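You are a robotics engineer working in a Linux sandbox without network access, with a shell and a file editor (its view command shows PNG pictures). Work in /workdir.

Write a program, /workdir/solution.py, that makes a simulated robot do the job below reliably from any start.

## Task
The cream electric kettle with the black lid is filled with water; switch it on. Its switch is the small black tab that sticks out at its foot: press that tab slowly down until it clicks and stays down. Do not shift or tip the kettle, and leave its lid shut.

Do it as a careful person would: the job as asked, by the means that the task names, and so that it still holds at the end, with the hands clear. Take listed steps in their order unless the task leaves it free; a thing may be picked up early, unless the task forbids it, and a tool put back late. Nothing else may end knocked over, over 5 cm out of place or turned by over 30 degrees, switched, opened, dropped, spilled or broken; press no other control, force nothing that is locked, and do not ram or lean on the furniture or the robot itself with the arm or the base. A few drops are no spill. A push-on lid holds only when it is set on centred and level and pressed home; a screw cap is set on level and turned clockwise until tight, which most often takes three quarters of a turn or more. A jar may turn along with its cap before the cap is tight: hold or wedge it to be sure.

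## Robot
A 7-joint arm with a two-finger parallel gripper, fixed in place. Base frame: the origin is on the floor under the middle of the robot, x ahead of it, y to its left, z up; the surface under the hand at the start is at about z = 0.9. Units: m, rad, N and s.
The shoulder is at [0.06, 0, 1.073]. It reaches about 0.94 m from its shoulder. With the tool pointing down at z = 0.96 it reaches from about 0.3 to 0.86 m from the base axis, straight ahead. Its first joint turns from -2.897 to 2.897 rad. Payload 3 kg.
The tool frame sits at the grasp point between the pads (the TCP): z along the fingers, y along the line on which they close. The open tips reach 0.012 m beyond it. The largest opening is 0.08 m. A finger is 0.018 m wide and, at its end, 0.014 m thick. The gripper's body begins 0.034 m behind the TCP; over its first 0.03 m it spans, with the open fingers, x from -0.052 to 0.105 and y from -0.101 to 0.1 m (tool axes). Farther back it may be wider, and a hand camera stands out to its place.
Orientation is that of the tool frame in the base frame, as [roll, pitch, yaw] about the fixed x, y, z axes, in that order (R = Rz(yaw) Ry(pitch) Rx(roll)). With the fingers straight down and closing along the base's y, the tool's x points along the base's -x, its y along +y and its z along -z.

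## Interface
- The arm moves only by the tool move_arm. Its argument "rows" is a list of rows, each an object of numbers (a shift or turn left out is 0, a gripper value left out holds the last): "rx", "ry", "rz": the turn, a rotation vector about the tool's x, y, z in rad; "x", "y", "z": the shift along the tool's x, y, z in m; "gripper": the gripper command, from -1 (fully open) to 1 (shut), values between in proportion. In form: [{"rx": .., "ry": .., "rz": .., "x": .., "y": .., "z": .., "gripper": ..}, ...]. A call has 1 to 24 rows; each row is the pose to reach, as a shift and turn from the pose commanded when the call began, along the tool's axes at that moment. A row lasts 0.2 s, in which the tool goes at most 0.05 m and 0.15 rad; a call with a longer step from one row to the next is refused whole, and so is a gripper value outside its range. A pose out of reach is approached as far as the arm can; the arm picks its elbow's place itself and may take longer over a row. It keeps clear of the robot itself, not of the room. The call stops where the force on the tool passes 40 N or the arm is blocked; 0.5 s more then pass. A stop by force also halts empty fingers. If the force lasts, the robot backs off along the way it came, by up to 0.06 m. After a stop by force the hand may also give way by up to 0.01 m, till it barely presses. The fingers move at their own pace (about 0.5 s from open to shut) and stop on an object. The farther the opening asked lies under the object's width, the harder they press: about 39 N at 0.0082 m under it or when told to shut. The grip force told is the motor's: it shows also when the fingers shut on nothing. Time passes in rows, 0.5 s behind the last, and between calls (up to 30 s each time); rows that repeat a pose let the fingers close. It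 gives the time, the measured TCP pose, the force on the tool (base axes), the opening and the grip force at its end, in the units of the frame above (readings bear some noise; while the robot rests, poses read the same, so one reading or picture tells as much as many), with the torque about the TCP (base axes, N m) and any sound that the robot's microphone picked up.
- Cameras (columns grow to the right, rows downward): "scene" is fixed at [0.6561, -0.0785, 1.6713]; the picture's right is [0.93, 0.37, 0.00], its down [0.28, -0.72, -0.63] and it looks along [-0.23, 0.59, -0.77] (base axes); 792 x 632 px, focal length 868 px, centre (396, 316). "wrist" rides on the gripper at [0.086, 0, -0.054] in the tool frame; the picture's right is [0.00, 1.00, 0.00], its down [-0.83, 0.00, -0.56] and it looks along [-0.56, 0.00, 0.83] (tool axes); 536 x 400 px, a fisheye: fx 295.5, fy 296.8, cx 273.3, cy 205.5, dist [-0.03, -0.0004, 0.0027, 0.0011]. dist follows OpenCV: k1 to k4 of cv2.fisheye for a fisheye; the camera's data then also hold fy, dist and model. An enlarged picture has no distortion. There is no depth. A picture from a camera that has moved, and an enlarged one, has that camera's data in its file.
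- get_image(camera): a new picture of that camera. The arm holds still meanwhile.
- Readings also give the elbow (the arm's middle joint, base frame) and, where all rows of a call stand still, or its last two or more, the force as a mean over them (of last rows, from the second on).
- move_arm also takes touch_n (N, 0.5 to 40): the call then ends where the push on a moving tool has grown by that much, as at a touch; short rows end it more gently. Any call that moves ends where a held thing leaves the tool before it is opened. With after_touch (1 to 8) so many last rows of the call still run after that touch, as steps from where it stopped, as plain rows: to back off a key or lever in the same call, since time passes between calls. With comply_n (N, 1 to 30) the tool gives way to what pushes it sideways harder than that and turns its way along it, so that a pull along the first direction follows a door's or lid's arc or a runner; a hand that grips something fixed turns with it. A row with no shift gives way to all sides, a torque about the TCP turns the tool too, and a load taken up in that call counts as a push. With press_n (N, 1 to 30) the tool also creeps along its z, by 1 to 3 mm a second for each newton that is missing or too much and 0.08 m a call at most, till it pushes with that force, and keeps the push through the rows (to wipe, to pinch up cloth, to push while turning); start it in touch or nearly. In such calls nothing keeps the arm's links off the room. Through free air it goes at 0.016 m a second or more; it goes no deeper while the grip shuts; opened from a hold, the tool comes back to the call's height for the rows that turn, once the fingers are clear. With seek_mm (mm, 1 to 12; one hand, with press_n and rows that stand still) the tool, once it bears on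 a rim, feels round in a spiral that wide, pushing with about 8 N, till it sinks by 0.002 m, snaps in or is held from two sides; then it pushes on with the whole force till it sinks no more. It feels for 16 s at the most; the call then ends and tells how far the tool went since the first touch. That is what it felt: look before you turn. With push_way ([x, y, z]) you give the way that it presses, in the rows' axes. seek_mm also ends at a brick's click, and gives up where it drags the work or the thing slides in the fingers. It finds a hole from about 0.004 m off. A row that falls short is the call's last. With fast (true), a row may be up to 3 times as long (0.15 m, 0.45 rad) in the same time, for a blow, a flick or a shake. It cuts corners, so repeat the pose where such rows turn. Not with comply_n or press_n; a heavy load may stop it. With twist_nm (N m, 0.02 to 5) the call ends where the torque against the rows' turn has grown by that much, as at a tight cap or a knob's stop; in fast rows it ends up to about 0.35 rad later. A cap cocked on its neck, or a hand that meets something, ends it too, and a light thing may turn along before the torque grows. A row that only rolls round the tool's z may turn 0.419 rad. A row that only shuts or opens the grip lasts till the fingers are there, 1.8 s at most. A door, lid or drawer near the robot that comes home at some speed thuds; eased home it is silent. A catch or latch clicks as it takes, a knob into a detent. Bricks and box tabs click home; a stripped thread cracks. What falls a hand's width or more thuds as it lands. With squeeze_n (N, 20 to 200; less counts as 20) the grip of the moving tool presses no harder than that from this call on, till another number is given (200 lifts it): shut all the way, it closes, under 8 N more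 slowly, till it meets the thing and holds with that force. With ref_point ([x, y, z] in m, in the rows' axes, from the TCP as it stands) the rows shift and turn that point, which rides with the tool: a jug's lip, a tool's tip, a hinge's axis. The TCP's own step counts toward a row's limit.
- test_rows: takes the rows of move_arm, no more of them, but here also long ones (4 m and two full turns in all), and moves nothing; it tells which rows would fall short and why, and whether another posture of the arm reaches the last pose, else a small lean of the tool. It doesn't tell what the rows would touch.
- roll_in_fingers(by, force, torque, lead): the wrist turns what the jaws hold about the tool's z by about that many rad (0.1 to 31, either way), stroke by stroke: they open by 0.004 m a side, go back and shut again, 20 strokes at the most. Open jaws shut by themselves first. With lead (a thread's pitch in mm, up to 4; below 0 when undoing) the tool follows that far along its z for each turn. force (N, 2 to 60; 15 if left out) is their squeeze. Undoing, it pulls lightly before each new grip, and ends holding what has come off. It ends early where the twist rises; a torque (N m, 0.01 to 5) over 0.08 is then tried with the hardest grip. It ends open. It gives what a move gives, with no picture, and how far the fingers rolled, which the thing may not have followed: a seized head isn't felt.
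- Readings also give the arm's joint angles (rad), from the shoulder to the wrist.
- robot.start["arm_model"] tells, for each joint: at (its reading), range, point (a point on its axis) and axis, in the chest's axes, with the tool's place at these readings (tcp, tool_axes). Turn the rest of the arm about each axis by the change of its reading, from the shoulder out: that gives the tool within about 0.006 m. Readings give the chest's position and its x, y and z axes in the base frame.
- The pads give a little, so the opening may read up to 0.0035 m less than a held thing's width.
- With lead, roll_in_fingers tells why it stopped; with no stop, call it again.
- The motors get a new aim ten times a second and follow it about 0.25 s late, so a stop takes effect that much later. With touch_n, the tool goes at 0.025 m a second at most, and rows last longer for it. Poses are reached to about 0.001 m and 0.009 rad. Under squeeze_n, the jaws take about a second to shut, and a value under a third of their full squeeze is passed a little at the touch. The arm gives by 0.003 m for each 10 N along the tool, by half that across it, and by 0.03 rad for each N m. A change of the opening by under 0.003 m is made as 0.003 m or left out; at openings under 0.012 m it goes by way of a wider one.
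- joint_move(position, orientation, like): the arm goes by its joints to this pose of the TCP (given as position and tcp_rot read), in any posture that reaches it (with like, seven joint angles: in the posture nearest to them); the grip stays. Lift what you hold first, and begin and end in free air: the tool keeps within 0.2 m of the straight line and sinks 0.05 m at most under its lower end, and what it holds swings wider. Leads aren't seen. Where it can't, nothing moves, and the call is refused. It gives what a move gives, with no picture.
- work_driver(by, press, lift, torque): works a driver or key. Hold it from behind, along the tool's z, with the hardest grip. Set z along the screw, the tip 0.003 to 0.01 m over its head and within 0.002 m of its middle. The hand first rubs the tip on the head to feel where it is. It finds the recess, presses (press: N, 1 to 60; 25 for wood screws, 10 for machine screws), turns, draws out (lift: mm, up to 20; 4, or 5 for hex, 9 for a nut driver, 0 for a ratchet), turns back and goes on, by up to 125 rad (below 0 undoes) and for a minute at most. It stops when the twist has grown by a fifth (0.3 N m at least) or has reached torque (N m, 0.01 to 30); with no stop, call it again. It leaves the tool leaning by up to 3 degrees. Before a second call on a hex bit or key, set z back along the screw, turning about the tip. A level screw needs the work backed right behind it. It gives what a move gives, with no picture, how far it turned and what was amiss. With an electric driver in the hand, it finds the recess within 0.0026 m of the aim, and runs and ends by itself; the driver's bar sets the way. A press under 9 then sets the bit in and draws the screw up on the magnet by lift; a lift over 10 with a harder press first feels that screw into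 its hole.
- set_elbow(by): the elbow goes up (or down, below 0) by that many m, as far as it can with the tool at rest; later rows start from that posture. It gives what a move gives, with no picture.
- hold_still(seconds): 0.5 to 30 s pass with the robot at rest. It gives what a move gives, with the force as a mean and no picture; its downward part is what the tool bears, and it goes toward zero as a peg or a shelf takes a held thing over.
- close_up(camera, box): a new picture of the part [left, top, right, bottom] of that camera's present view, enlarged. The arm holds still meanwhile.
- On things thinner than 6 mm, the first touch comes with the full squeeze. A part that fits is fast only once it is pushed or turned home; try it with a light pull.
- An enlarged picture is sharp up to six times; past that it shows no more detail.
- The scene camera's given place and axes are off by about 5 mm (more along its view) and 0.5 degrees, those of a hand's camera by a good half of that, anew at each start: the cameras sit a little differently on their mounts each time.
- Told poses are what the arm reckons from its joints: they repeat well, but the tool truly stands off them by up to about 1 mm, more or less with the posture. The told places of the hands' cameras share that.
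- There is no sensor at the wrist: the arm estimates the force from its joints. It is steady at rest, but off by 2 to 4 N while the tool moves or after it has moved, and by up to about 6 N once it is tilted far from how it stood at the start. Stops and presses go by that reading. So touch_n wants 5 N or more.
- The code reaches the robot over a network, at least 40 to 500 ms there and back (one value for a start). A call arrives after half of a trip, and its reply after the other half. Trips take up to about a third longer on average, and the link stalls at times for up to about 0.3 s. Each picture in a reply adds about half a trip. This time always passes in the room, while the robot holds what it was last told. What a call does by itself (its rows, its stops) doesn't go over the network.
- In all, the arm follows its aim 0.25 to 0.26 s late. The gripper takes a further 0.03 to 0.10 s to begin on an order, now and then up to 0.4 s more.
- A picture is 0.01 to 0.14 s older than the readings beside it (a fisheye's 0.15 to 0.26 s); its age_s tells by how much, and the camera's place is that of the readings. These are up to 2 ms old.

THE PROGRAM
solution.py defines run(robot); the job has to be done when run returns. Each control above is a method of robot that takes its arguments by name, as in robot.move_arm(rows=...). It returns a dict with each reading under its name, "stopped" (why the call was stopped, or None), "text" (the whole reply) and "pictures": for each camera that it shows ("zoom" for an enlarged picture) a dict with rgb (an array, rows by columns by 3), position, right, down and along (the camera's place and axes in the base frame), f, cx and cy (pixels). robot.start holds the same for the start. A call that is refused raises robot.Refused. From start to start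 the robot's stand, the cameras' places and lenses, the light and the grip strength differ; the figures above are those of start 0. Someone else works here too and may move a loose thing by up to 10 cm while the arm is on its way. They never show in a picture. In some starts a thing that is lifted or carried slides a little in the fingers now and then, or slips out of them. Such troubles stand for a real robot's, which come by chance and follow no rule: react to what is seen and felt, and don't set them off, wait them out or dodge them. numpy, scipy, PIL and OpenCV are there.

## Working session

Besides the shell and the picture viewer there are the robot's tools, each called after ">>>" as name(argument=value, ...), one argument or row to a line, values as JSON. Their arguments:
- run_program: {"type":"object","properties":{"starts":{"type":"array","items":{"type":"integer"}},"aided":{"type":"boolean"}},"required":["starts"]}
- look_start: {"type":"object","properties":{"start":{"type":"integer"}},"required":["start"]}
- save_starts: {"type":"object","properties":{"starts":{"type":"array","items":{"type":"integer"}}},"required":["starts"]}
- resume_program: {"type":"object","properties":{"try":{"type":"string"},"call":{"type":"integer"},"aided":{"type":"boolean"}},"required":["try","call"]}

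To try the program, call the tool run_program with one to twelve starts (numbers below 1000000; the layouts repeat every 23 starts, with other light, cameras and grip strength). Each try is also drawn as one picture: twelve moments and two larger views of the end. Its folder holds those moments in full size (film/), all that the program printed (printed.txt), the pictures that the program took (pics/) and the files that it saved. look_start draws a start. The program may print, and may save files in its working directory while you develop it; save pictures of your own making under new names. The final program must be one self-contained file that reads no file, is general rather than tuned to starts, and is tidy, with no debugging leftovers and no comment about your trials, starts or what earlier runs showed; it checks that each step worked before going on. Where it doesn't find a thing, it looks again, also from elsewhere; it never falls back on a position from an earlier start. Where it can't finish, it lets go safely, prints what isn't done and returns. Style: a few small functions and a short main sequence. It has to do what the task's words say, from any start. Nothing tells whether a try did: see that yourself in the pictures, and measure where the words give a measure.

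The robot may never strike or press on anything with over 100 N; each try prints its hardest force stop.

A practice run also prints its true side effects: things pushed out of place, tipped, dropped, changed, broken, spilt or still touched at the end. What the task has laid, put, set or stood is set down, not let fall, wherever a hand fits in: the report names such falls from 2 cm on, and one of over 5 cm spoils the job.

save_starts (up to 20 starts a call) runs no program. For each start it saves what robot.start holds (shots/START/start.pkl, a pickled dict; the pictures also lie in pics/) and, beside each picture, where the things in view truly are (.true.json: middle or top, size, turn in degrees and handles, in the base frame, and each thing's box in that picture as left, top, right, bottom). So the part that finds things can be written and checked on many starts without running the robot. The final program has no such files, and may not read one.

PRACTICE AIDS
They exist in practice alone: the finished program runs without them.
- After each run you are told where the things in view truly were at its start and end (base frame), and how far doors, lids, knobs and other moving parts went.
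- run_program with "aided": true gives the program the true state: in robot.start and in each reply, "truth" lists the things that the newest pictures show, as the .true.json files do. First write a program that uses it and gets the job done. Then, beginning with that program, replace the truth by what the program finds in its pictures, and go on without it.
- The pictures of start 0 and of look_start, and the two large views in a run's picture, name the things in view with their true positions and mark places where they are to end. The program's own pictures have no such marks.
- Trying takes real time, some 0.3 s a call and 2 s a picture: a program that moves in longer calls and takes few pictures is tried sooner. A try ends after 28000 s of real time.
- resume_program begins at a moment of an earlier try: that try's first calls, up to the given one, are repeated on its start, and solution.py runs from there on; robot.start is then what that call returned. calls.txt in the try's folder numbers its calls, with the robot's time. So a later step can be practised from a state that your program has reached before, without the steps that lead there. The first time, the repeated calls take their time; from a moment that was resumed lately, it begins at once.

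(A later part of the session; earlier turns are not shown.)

>>> run_program(
  starts=[7341,58213,90412,133777,204958,316001,427390,538246,649115,750862,861733,972604],
)

```text
start 7341: the program ran to its end; ended at 56 s after 28 calls; force stops 0; side effects: none; picture: runs/043_start7341/film.png
truly, at the start (base frame, m): kettle switch middle [0.22, 0.65, 0.938], turned to -0.0 degrees (shut 0.0, open 14.0); spoon middle [-0.09, 0.627, 0.992], turned -45.0 degrees; utensil crock middle [-0.096, 0.633, 0.965], turned -45.0 degrees; kettle lid middle [0.115, 0.682, 1.115], turned to -0.0 degrees (shut 0.0, open 82.0); kettle middle [0.135, 0.701, 1.014], turned 45.0 degrees; kettle base middle [0.114, 0.677, 0.911], turned -45.0 degrees; cereal bowl middle [-0.115, 0.875, 0.954], turned -45.0 degrees
truly, at the end (base frame, m): kettle switch middle [0.219, 0.65, 0.928], turned to 14.0 degrees (shut 0.0, open 14.0); kettle base plug middle [0.352, 0.762, 1.04], turned -45.0 degrees; kettle lid middle [0.115, 0.682, 1.115], turned to -0.0 degrees (shut 0.0, open 82.0); kettle middle [0.135, 0.701, 1.014], turned 45.0 degrees; kettle base cord middle [0.293, 0.752, 0.926]; kettle base middle [0.114, 0.677, 0.911], turned -45.0 degrees; spoon middle [-0.09, 0.627, 0.992], turned -45.0 degrees; utensil crock middle [-0.096, 0.633, 0.965], turned -45.0 degrees
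truly, parts that move: kettle switch turns from 0 (shut) to 14 (open) degrees: -0 at the start, -0 to 14 on the way, 14 at the end; kettle lid turns from 0 (shut) to 82 (open) degrees: -0 at the start, -0 to -0 on the way, -0 at the end
The kettle is on: its tab stays down and its lamp is lit.

start 58213: the program ran to its end; ended at 49 s after 33 calls; force stops 0; side effects: none; picture: runs/043_start58213/film.png
truly, at the start (base frame, m): kettle switch middle [0.615, 0.353, 0.938], turned to -0.0 degrees (shut 0.0, open 14.0); kettle lid middle [0.563, 0.451, 1.115], turned to -0.0 degrees (shut 0.0, open 82.0); spoon middle [0.38, 0.557, 0.992], turned -90.0 degrees; kettle middle [0.591, 0.45, 1.014], turned 0.0 degrees; kettle base middle [0.56, 0.448, 0.911], turned -90.0 degrees; utensil crock middle [0.38, 0.565, 0.965], turned -90.0 degrees; dishwasher wall switch middle [0.785, 0.18, 1.143], turned to 7.0 degrees (shut -7.0, open 7.0); kettle base plug middle [0.788, 0.34, 1.04], turned -90.0 degrees
truly, at the end (base frame, m): kettle switch middle [0.615, 0.354, 0.928], turned to 14.0 degrees (shut 0.0, open 14.0); kettle base plug middle [0.788, 0.34, 1.04], turned -90.0 degrees; kettle lid middle [0.563, 0.451, 1.115], turned to -0.0 degrees (shut 0.0, open 82.0); kettle middle [0.591, 0.45, 1.014], turned 0.0 degrees; kettle base cord middle [0.739, 0.374, 0.926]; kettle base middle [0.56, 0.448, 0.911], turned -90.0 degrees; spoon middle [0.38, 0.557, 0.992], turned -90.0 degrees; utensil crock middle [0.38, 0.565, 0.965], turned -90.0 degrees
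truly, parts that move: kettle switch turns from 0 (shut) to 14 (open) degrees: -0 at the start, -0 to 14 on the way, 14 at the end; kettle lid turns from 0 (shut) to 82 (open) degrees: -0 at the start, -0 to -0 on the way, -0 at the end; dishwasher wall switch turns from -7 (shut) to 7 (open) degrees: 7 at the start, 7 to 7 on the way, 7 at the end
The kettle is on: its tab stays down and its lamp is lit.

start 90412: the program ran to its end; ended at 64 s after 34 calls; force stops 0; side effects: none; picture: runs/043_start90412/film.png
truly, at the start (base frame, m): kettle switch middle [0.256, 0.685, 0.938], turned to -0.0 degrees (shut 0.0, open 14.0)
truly, at the end (base frame, m): kettle switch middle [0.255, 0.685, 0.928], turned to 14.0 degrees (shut 0.0, open 14.0); dishwasher wall switch middle [0.498, 0.682, 1.143], turned to 7.0 degrees (shut -7.0, open 7.0); kettle base plug middle [0.388, 0.798, 1.04], turned -45.0 degrees; kettle lid middle [0.151, 0.717, 1.115], turned to -0.0 degrees (shut 0.0, open 82.0); kettle middle [0.171, 0.736, 1.014], turned 45.0 degrees; kettle base cord middle [0.328, 0.787, 0.926]; kettle base middle [0.15, 0.713, 0.911], turned -45.0 degrees; spoon middle [-0.054, 0.662, 0.992], turned -45.0 degrees; utensil crock middle [-0.06, 0.668, 0.965], turned -45.0 degrees
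truly, parts that move: kettle switch turns from 0 (shut) to 14 (open) degrees: -0 at the start, -0 to 14 on the way, 14 at the end; kettle lid turns from 0 (shut) to 82 (open) degrees: -0 at the start, -0 to -0 on the way, -0 at the end; dishwasher wall switch turns from -7 (shut) to 7 (open) degrees: 7 at the start, 7 to 7 on the way, 7 at the end
The kettle is on: its tab stays down and its lamp is lit.

start 133777: the program ran to its end; ended at 63 s after 36 calls; force stops 0; side effects: none; picture: runs/043_start133777/film.png
truly, at the start (base frame, m): kettle switch middle [0.221, 0.65, 0.938], turned to -0.0 degrees (shut 0.0, open 14.0); dishwasher wall switch middle [0.463, 0.647, 1.143], turned to 7.0 degrees (shut -7.0, open 7.0)
truly, at the end (base frame, m): kettle switch middle [0.22, 0.65, 0.928], turned to 14.0 degrees (shut 0.0, open 14.0); dishwasher wall switch middle [0.463, 0.647, 1.143], turned to 7.0 degrees (shut -7.0, open 7.0); kettle base plug middle [0.352, 0.762, 1.04], turned -45.0 degrees; kettle lid middle [0.115, 0.682, 1.115], turned to -0.0 degrees (shut 0.0, open 82.0); kettle middle [0.135, 0.701, 1.014], turned 45.0 degrees; kettle base cord middle [0.293, 0.752, 0.926]; kettle base middle [0.115, 0.677, 0.911], turned -45.0 degrees; spoon middle [-0.09, 0.627, 0.992], turned -45.0 degrees; utensil crock middle [-0.095, 0.633, 0.965], turned -45.0 degrees
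truly, parts that move: kettle switch turns from 0 (shut) to 14 (open) degrees: -0 at the start, -0 to 14 on the way, 14 at the end; dishwasher wall switch turns from -7 (shut) to 7 (open) degrees: 7 at the start, 7 to 7 on the way, 7 at the end; kettle lid turns from 0 (shut) to 82 (open) degrees: -0 at the start, -0 to -0 on the way, -0 at the end
The kettle is on: its tab stays down and its lamp is lit.

start 204958: the program ran to its end; ended at 47 s after 31 calls; force stops 0; side effects: none; picture: runs/043_start204958/film.png
truly, at the start (base frame, m): kettle switch middle [0.256, 0.685, 0.938], turned to -0.0 degrees (shut 0.0, open 14.0); spoon middle [-0.054, 0.662, 0.992], turned -45.0 degrees; utensil crock middle [-0.06, 0.668, 0.965], turned -45.0 degrees; kettle lid middle [0.151, 0.717, 1.115], turned to -0.0 degrees (shut 0.0, open 82.0)
truly, at the end (base frame, m): kettle switch middle [0.255, 0.685, 0.928], turned to 14.0 degrees (shut 0.0, open 14.0); kettle base plug middle [0.388, 0.798, 1.04], turned -45.0 degrees; kettle lid middle [0.151, 0.717, 1.115], turned to -0.0 degrees (shut 0.0, open 82.0); kettle middle [0.171, 0.736, 1.014], turned 45.0 degrees; kettle base cord middle [0.328, 0.787, 0.926]; kettle base middle [0.15, 0.713, 0.911], turned -45.0 degrees; spoon middle [-0.054, 0.662, 0.992], turned -45.0 degrees; utensil crock middle [-0.06, 0.668, 0.965], turned -45.0 degrees
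truly, parts that move: kettle switch turns from 0 (shut) to 14 (open) degrees: -0 at the start, -0 to 14 on the way, 14 at the end; kettle lid turns from 0 (shut) to 82 (open) degrees: -0 at the start, -0 to -0 on the way, -0 at the end; dishwasher wall switch turns from -7 (shut) to 7 (open) degrees: 7 at the start, 7 to 7 on the way, 7 at the end
The kettle is on: its tab stays down and its lamp is lit.

start 316001: the program ran to its end; ended at 44 s after 28 calls; force stops 0; side effects: none; picture: runs/043_start316001/film.png
truly, at the start (base frame, m): kettle switch middle [0.221, 0.65, 0.938], turned to -0.0 degrees (shut 0.0, open 14.0); kettle lid middle [0.115, 0.682, 1.115], turned to -0.0 degrees (shut 0.0, open 82.0); dishwasher wall switch middle [0.463, 0.647, 1.143], turned to 7.0 degrees (shut -7.0, open 7.0); kettle middle [0.135, 0.701, 1.014], turned 45.0 degrees; kettle base plug middle [0.352, 0.762, 1.04], turned -45.0 degrees; spoon middle [-0.09, 0.627, 0.992], turned -45.0 degrees; kettle base middle [0.115, 0.677, 0.911], turned -45.0 degrees; kettle base cord middle [0.293, 0.752, 0.926]
truly, at the end (base frame, m): kettle switch middle [0.22, 0.65, 0.928], turned to 14.0 degrees (shut 0.0, open 14.0); dishwasher wall switch middle [0.463, 0.647, 1.143], turned to 7.0 degrees (shut -7.0, open 7.0); kettle base plug middle [0.352, 0.762, 1.04], turned -45.0 degrees; kettle lid middle [0.115, 0.682, 1.115], turned to -0.0 degrees (shut 0.0, open 82.0); kettle middle [0.135, 0.701, 1.014], turned 45.0 degrees; kettle base cord middle [0.293, 0.752, 0.926]; kettle base middle [0.115, 0.677, 0.911], turned -45.0 degrees; spoon middle [-0.09, 0.627, 0.992], turned -45.0 degrees; utensil crock middle [-0.095, 0.633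, 0.965], turned -45.0 degrees
truly, parts that move: kettle switch turns from 0 (shut) to 14 (open) degrees: -0 at the start, -0 to 14 on the way, 14 at the end; kettle lid turns from 0 (shut) to 82 (open) degrees: -0 at the start, -0 to -0 on the way, -0 at the end; dishwasher wall switch turns from -7 (shut) to 7 (open) degrees: 7 at the start, 7 to 7 on the way, 7 at the end
The kettle is on: its tab stays down and its lamp is lit.

start 427390: the program ran to its end; ended at 52 s after 33 calls; force stops 0; side effects: none; picture: runs/043_start427390/film.png
truly, at the start (base frame, m): kettle switch middle [0.22, 0.65, 0.938], turned to -0.0 degrees (shut 0.0, open 14.0); dishwasher wall switch middle [0.463, 0.647, 1.143], turned to 7.0 degrees (shut -7.0, open 7.0)
truly, at the end (base frame, m): kettle switch middle [0.219, 0.65, 0.928], turned to 14.0 degrees (shut 0.0, open 14.0); dishwasher wall switch middle [0.463, 0.647, 1.143], turned to 7.0 degrees (shut -7.0, open 7.0); kettle base plug middle [0.352, 0.762, 1.04], turned -45.0 degrees; kettle lid middle [0.115, 0.682, 1.115], turned to -0.0 degrees (shut 0.0, open 82.0); kettle middle [0.135, 0.701, 1.014], turned 45.0 degrees; kettle base cord middle [0.293, 0.752, 0.926]; kettle base middle [0.114, 0.677, 0.911], turned -45.0 degrees; spoon middle [-0.09, 0.627, 0.992], turned -45.0 degrees; utensil crock middle [-0.096, 0.633, 0.965], turned -45.0 degrees
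truly, parts that move: kettle switch turns from 0 (shut) to 14 (open) degrees: -0 at the start, -0 to 14 on the way, 14 at the end; dishwasher wall switch turns from -7 (shut) to 7 (open) degrees: 7 at the start, 7 to 7 on the way, 7 at the end; kettle lid turns from 0 (shut) to 82 (open) degrees: -0 at the start, -0 to -0 on the way, -0 at the end
The kettle is on: its tab stays down and its lamp is lit.

start 538246: the program ran to its end; ended at 51 s after 30 calls; force stops 0; side effects: none; picture: runs/043_start538246/film.png
truly, at the start (base frame, m): kettle switch middle [0.615, 0.353, 0.938], turned to -0.0 degrees (shut 0.0, open 14.0); kettle lid middle [0.563, 0.451, 1.115], turned to -0.0 degrees (shut 0.0, open 82.0); spoon middle [0.38, 0.557, 0.992], turned -90.0 degrees; dishwasher wall switch middle [0.785, 0.18, 1.143], turned to 7.0 degrees (shut -7.0, open 7.0); kettle middle [0.591, 0.45, 1.014], turned 0.0 degrees
truly, at the end (base frame, m): kettle switch middle [0.615, 0.354, 0.928], turned to 14.0 degrees (shut 0.0, open 14.0); dishwasher wall switch middle [0.785, 0.18, 1.143], turned to 7.0 degrees (shut -7.0, open 7.0); kettle base plug middle [0.788, 0.34, 1.04], turned -90.0 degrees; kettle lid middle [0.563, 0.451, 1.115], turned to -0.0 degrees (shut 0.0, open 82.0); kettle middle [0.591, 0.45, 1.014], turned 0.0 degrees; kettle base cord middle [0.739, 0.374, 0.926]; kettle base middle [0.56, 0.448, 0.911], turned -90.0 degrees; spoon middle [0.38, 0.557, 0.992], turned -90.0 degrees; utensil crock middle [0.38, 0.565, 0.965], turned -90.0 degrees
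truly, parts that move: kettle switch turns from 0 (shut) to 14 (open) degrees: -0 at the start, -0 to 14 on the way, 14 at the end; kettle lid turns from 0 (shut) to 82 (open) degrees: -0 at the start, -0 to -0 on the way, -0 at the end; dishwasher wall switch turns from -7 (shut) to 7 (open) degrees: 7 at the start, 7 to 7 on the way, 7 at the end
The kettle is on: its tab stays down and its lamp is lit.

start 649115: the program ran to its end; ended at 60 s after 34 calls; force stops 0; side effects: none; picture: runs/043_start649115/film.png
truly, at the start (base frame, m): kettle switch middle [0.221, 0.65, 0.938], turned to -0.0 degrees (shut 0.0, open 14.0); kettle lid middle [0.115, 0.682, 1.115], turned to -0.0 degrees (shut 0.0, open 82.0); dishwasher wall switch middle [0.463, 0.647, 1.143], turned to 7.0 degrees (shut -7.0, open 7.0); kettle middle [0.135, 0.701, 1.014], turned 45.0 degrees; kettle base plug middle [0.352, 0.762, 1.04], turned -45.0 degrees; kettle base middle [0.115, 0.677, 0.911], turned -45.0 degrees
truly, at the end (base frame, m): kettle switch middle [0.22, 0.65, 0.928], turned to 14.0 degrees (shut 0.0, open 14.0); dishwasher wall switch middle [0.463, 0.647, 1.143], turned to 7.0 degrees (shut -7.0, open 7.0); kettle base plug middle [0.352, 0.762, 1.04], turned -45.0 degrees; kettle lid middle [0.115, 0.682, 1.115], turned to -0.0 degrees (shut 0.0, open 82.0); kettle middle [0.135, 0.701, 1.014], turned 45.0 degrees; kettle base cord middle [0.293, 0.752, 0.926]; kettle base middle [0.115, 0.677, 0.911], turned -45.0 degrees; spoon middle [-0.09, 0.627, 0.992], turned -45.0 degrees; utensil crock middle [-0.095, 0.633, 0.965], turned -45.0 degrees
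truly, parts that move: kettle switch turns from 0 (shut) to 14 (open) degrees: -0 at the start, -0 to 14 on the way, 14 at the end; kettle lid turns from 0 (shut) to 82 (open) degrees: -0 at the start, -0 to -0 on the way, -0 at the end; dishwasher wall switch turns from -7 (shut) to 7 (open) degrees: 7 at the start, 7 to 7 on the way, 7 at the end
The kettle is on: its tab stays down and its lamp is lit.

start 750862: the program ran to its end; ended at 56 s after 33 calls; force stops 0; side effects: none; picture: runs/043_start750862/film.png
truly, at the start (base frame, m): kettle switch middle [0.221, 0.65, 0.938], turned to -0.0 degrees (shut 0.0, open 14.0); spoon middle [-0.09, 0.627, 0.992], turned -45.0 degrees; utensil crock middle [-0.095, 0.633, 0.965], turned -45.0 degrees; kettle lid middle [0.115, 0.682, 1.115], turned to -0.0 degrees (shut 0.0, open 82.0)
truly, at the end (base frame, m): kettle switch middle [0.22, 0.65, 0.928], turned to 14.0 degrees (shut 0.0, open 14.0); kettle base plug middle [0.352, 0.762, 1.04], turned -45.0 degrees; kettle lid middle [0.115, 0.682, 1.115], turned to -0.0 degrees (shut 0.0, open 82.0); kettle middle [0.135, 0.701, 1.014], turned 45.0 degrees; kettle base cord middle [0.293, 0.752, 0.926]; kettle base middle [0.115, 0.677, 0.911], turned -45.0 degrees; spoon middle [-0.09, 0.627, 0.992], turned -45.0 degrees; utensil crock middle [-0.095, 0.633, 0.965], turned -45.0 degrees
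truly, parts that move: kettle switch turns from 0 (shut) to 14 (open) degrees: -0 at the start, -0 to 14 on the way, 14 at the end; kettle lid turns from 0 (shut) to 82 (open) degrees: -0 at the start, -0 to -0 on the way, -0 at the end
The kettle is on: its tab stays down and its lamp is lit.

start 861733: the program ran to its end; ended at 45 s after 30 calls; force stops 0; side effects: none; picture: runs/043_start861733/film.png
truly, at the start (base frame, m): kettle switch middle [0.22, 0.65, 0.938], turned to -0.0 degrees (shut 0.0, open 14.0); kettle lid middle [0.115, 0.682, 1.115], turned to -0.0 degrees (shut 0.0, open 82.0); spoon middle [-0.09, 0.627, 0.992], turned -45.0 degrees; kettle middle [0.135, 0.701, 1.014], turned 45.0 degrees; utensil crock middle [-0.096, 0.633, 0.965], turned -45.0 degrees; kettle base middle [0.114, 0.677, 0.911], turned -45.0 degrees
truly, at the end (base frame, m): kettle switch middle [0.219, 0.65, 0.928], turned to 14.0 degrees (shut 0.0, open 14.0); kettle base plug middle [0.352, 0.762, 1.04], turned -45.0 degrees; kettle lid middle [0.115, 0.682, 1.115], turned to -0.0 degrees (shut 0.0, open 82.0); kettle middle [0.135, 0.701, 1.014], turned 45.0 degrees; kettle base cord middle [0.293, 0.752, 0.926]; kettle base middle [0.114, 0.677, 0.911], turned -45.0 degrees; spoon middle [-0.09, 0.627, 0.992], turned -45.0 degrees; utensil crock middle [-0.096, 0.633, 0.965], turned -45.0 degrees
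truly, parts that move: kettle switch turns from 0 (shut) to 14 (open) degrees: -0 at the start, -0 to 14 on the way, 14 at the end; kettle lid turns from 0 (shut) to 82 (open) degrees: -0 at the start, -0 to -0 on the way, -0 at the end; dishwasher wall switch turns from -7 (shut) to 7 (open) degrees: 7 at the start, 7 to 7 on the way, 7 at the end
The kettle is on: its tab stays down and its lamp is lit.

start 972604: the program ran to its end; ended at 54 s after 34 calls; force stops 0; side effects: none; picture: runs/043_start972604/film.png
truly, at the start (base frame, m): kettle switch middle [0.616, 0.353, 0.938], turned to -0.0 degrees (shut 0.0, open 14.0); kettle lid middle [0.564, 0.45, 1.115], turned to -0.0 degrees (shut 0.0, open 82.0); spoon middle [0.38, 0.557, 0.992], turned -90.0 degrees; utensil crock middle [0.38, 0.565, 0.965], turned -90.0 degrees; kettle middle [0.592, 0.45, 1.014], turned 0.0 degrees; kettle base middle [0.56, 0.448, 0.911], turned -90.0 degrees
truly, at the end (base frame, m): kettle switch middle [0.615, 0.354, 0.928], turned to 14.0 degrees (shut 0.0, open 14.0); dishwasher wall switch middle [0.785, 0.18, 1.143], turned to 7.0 degrees (shut -7.0, open 7.0); kettle base plug middle [0.788, 0.34, 1.04], turned -90.0 degrees; kettle lid middle [0.564, 0.45, 1.115], turned to -0.0 degrees (shut 0.0, open 82.0); kettle middle [0.592, 0.45, 1.014], turned 0.0 degrees; kettle base cord middle [0.739, 0.374, 0.926]; kettle base middle [0.56, 0.448, 0.911], turned -90.0 degrees; spoon middle [0.38, 0.557, 0.992], turned -90.0 degrees; utensil crock middle [0.38, 0.565, 0.965], turned -90.0 degrees
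truly, parts that move: kettle switch turns from 0 (shut) to 14 (open) degrees: -0 at the start, -0 to 14 on the way, 14 at the end; kettle lid turns from 0 (shut) to 82 (open) degrees: -0 at the start, -0 to -0 on the way, -0 at the end; dishwasher wall switch turns from -7 (shut) to 7 (open) degrees: 7 at the start, 7 to 7 on the way, 7 at the end
The kettle is on: its tab stays down and its lamp is lit.
```

View /workdir/runs/043_start972604/film.png

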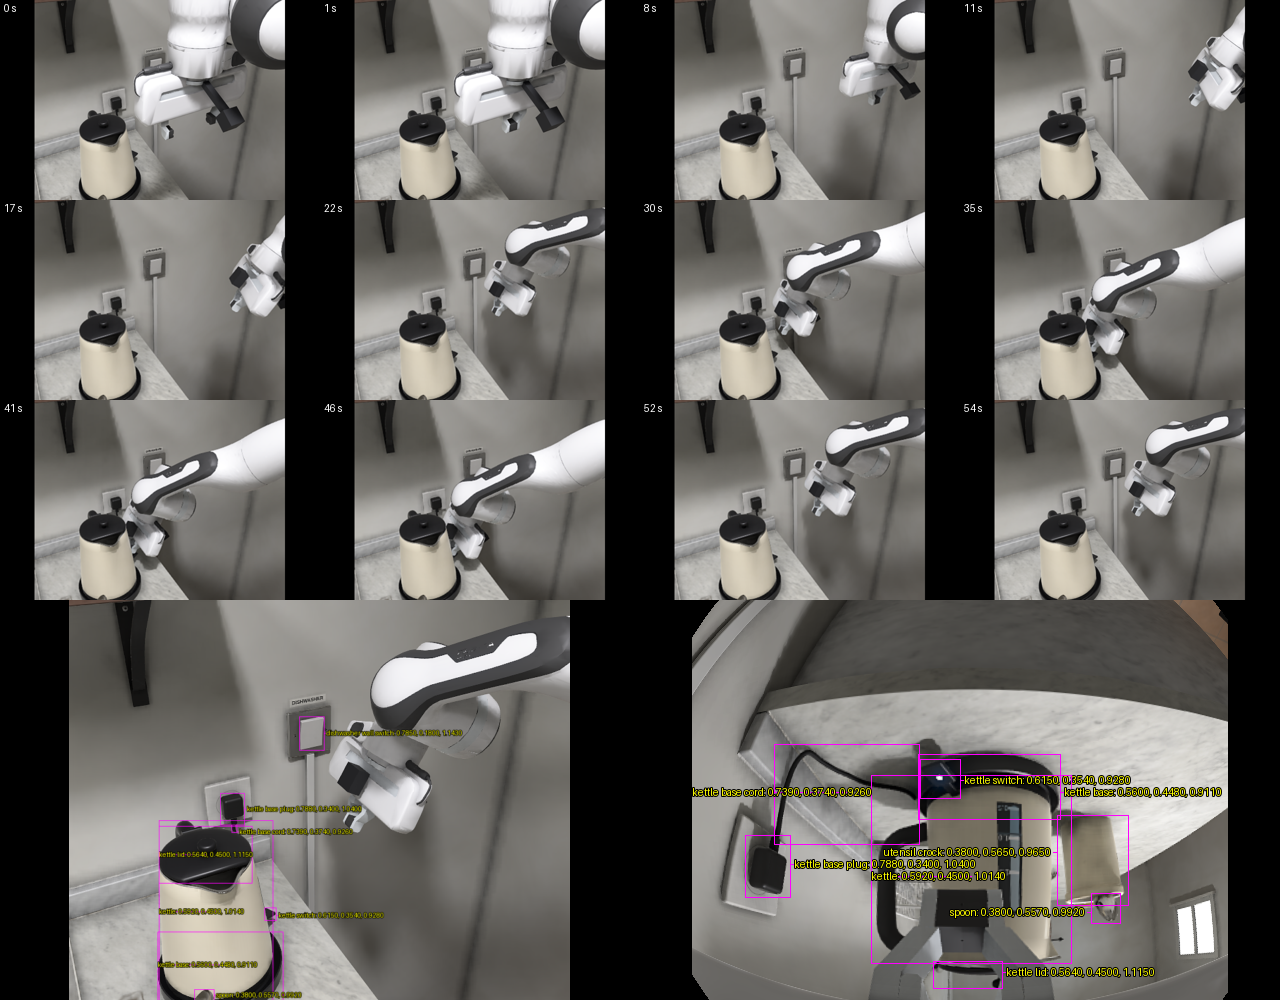

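View /workdir/runs/043_start90412/film.png

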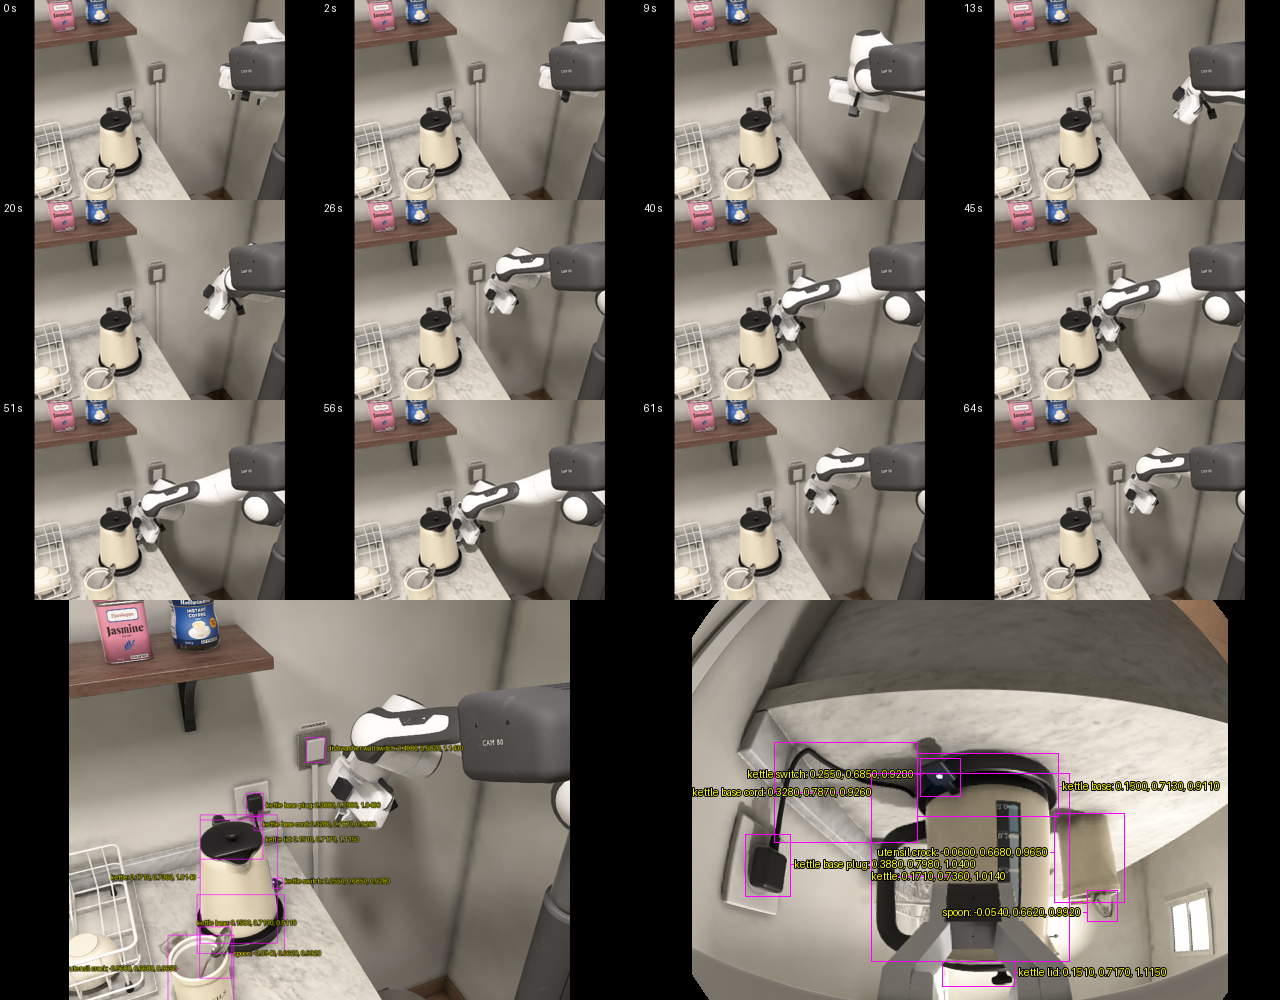

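```bash
cd /workdir && cmp solution.py runs/043_start972604/solution.py && echo same; cat runs/043_*/printed.txt | sort | uniq -c
```

```text
same
     12 The kettle is on: its tab stays down and its lamp is lit.
```

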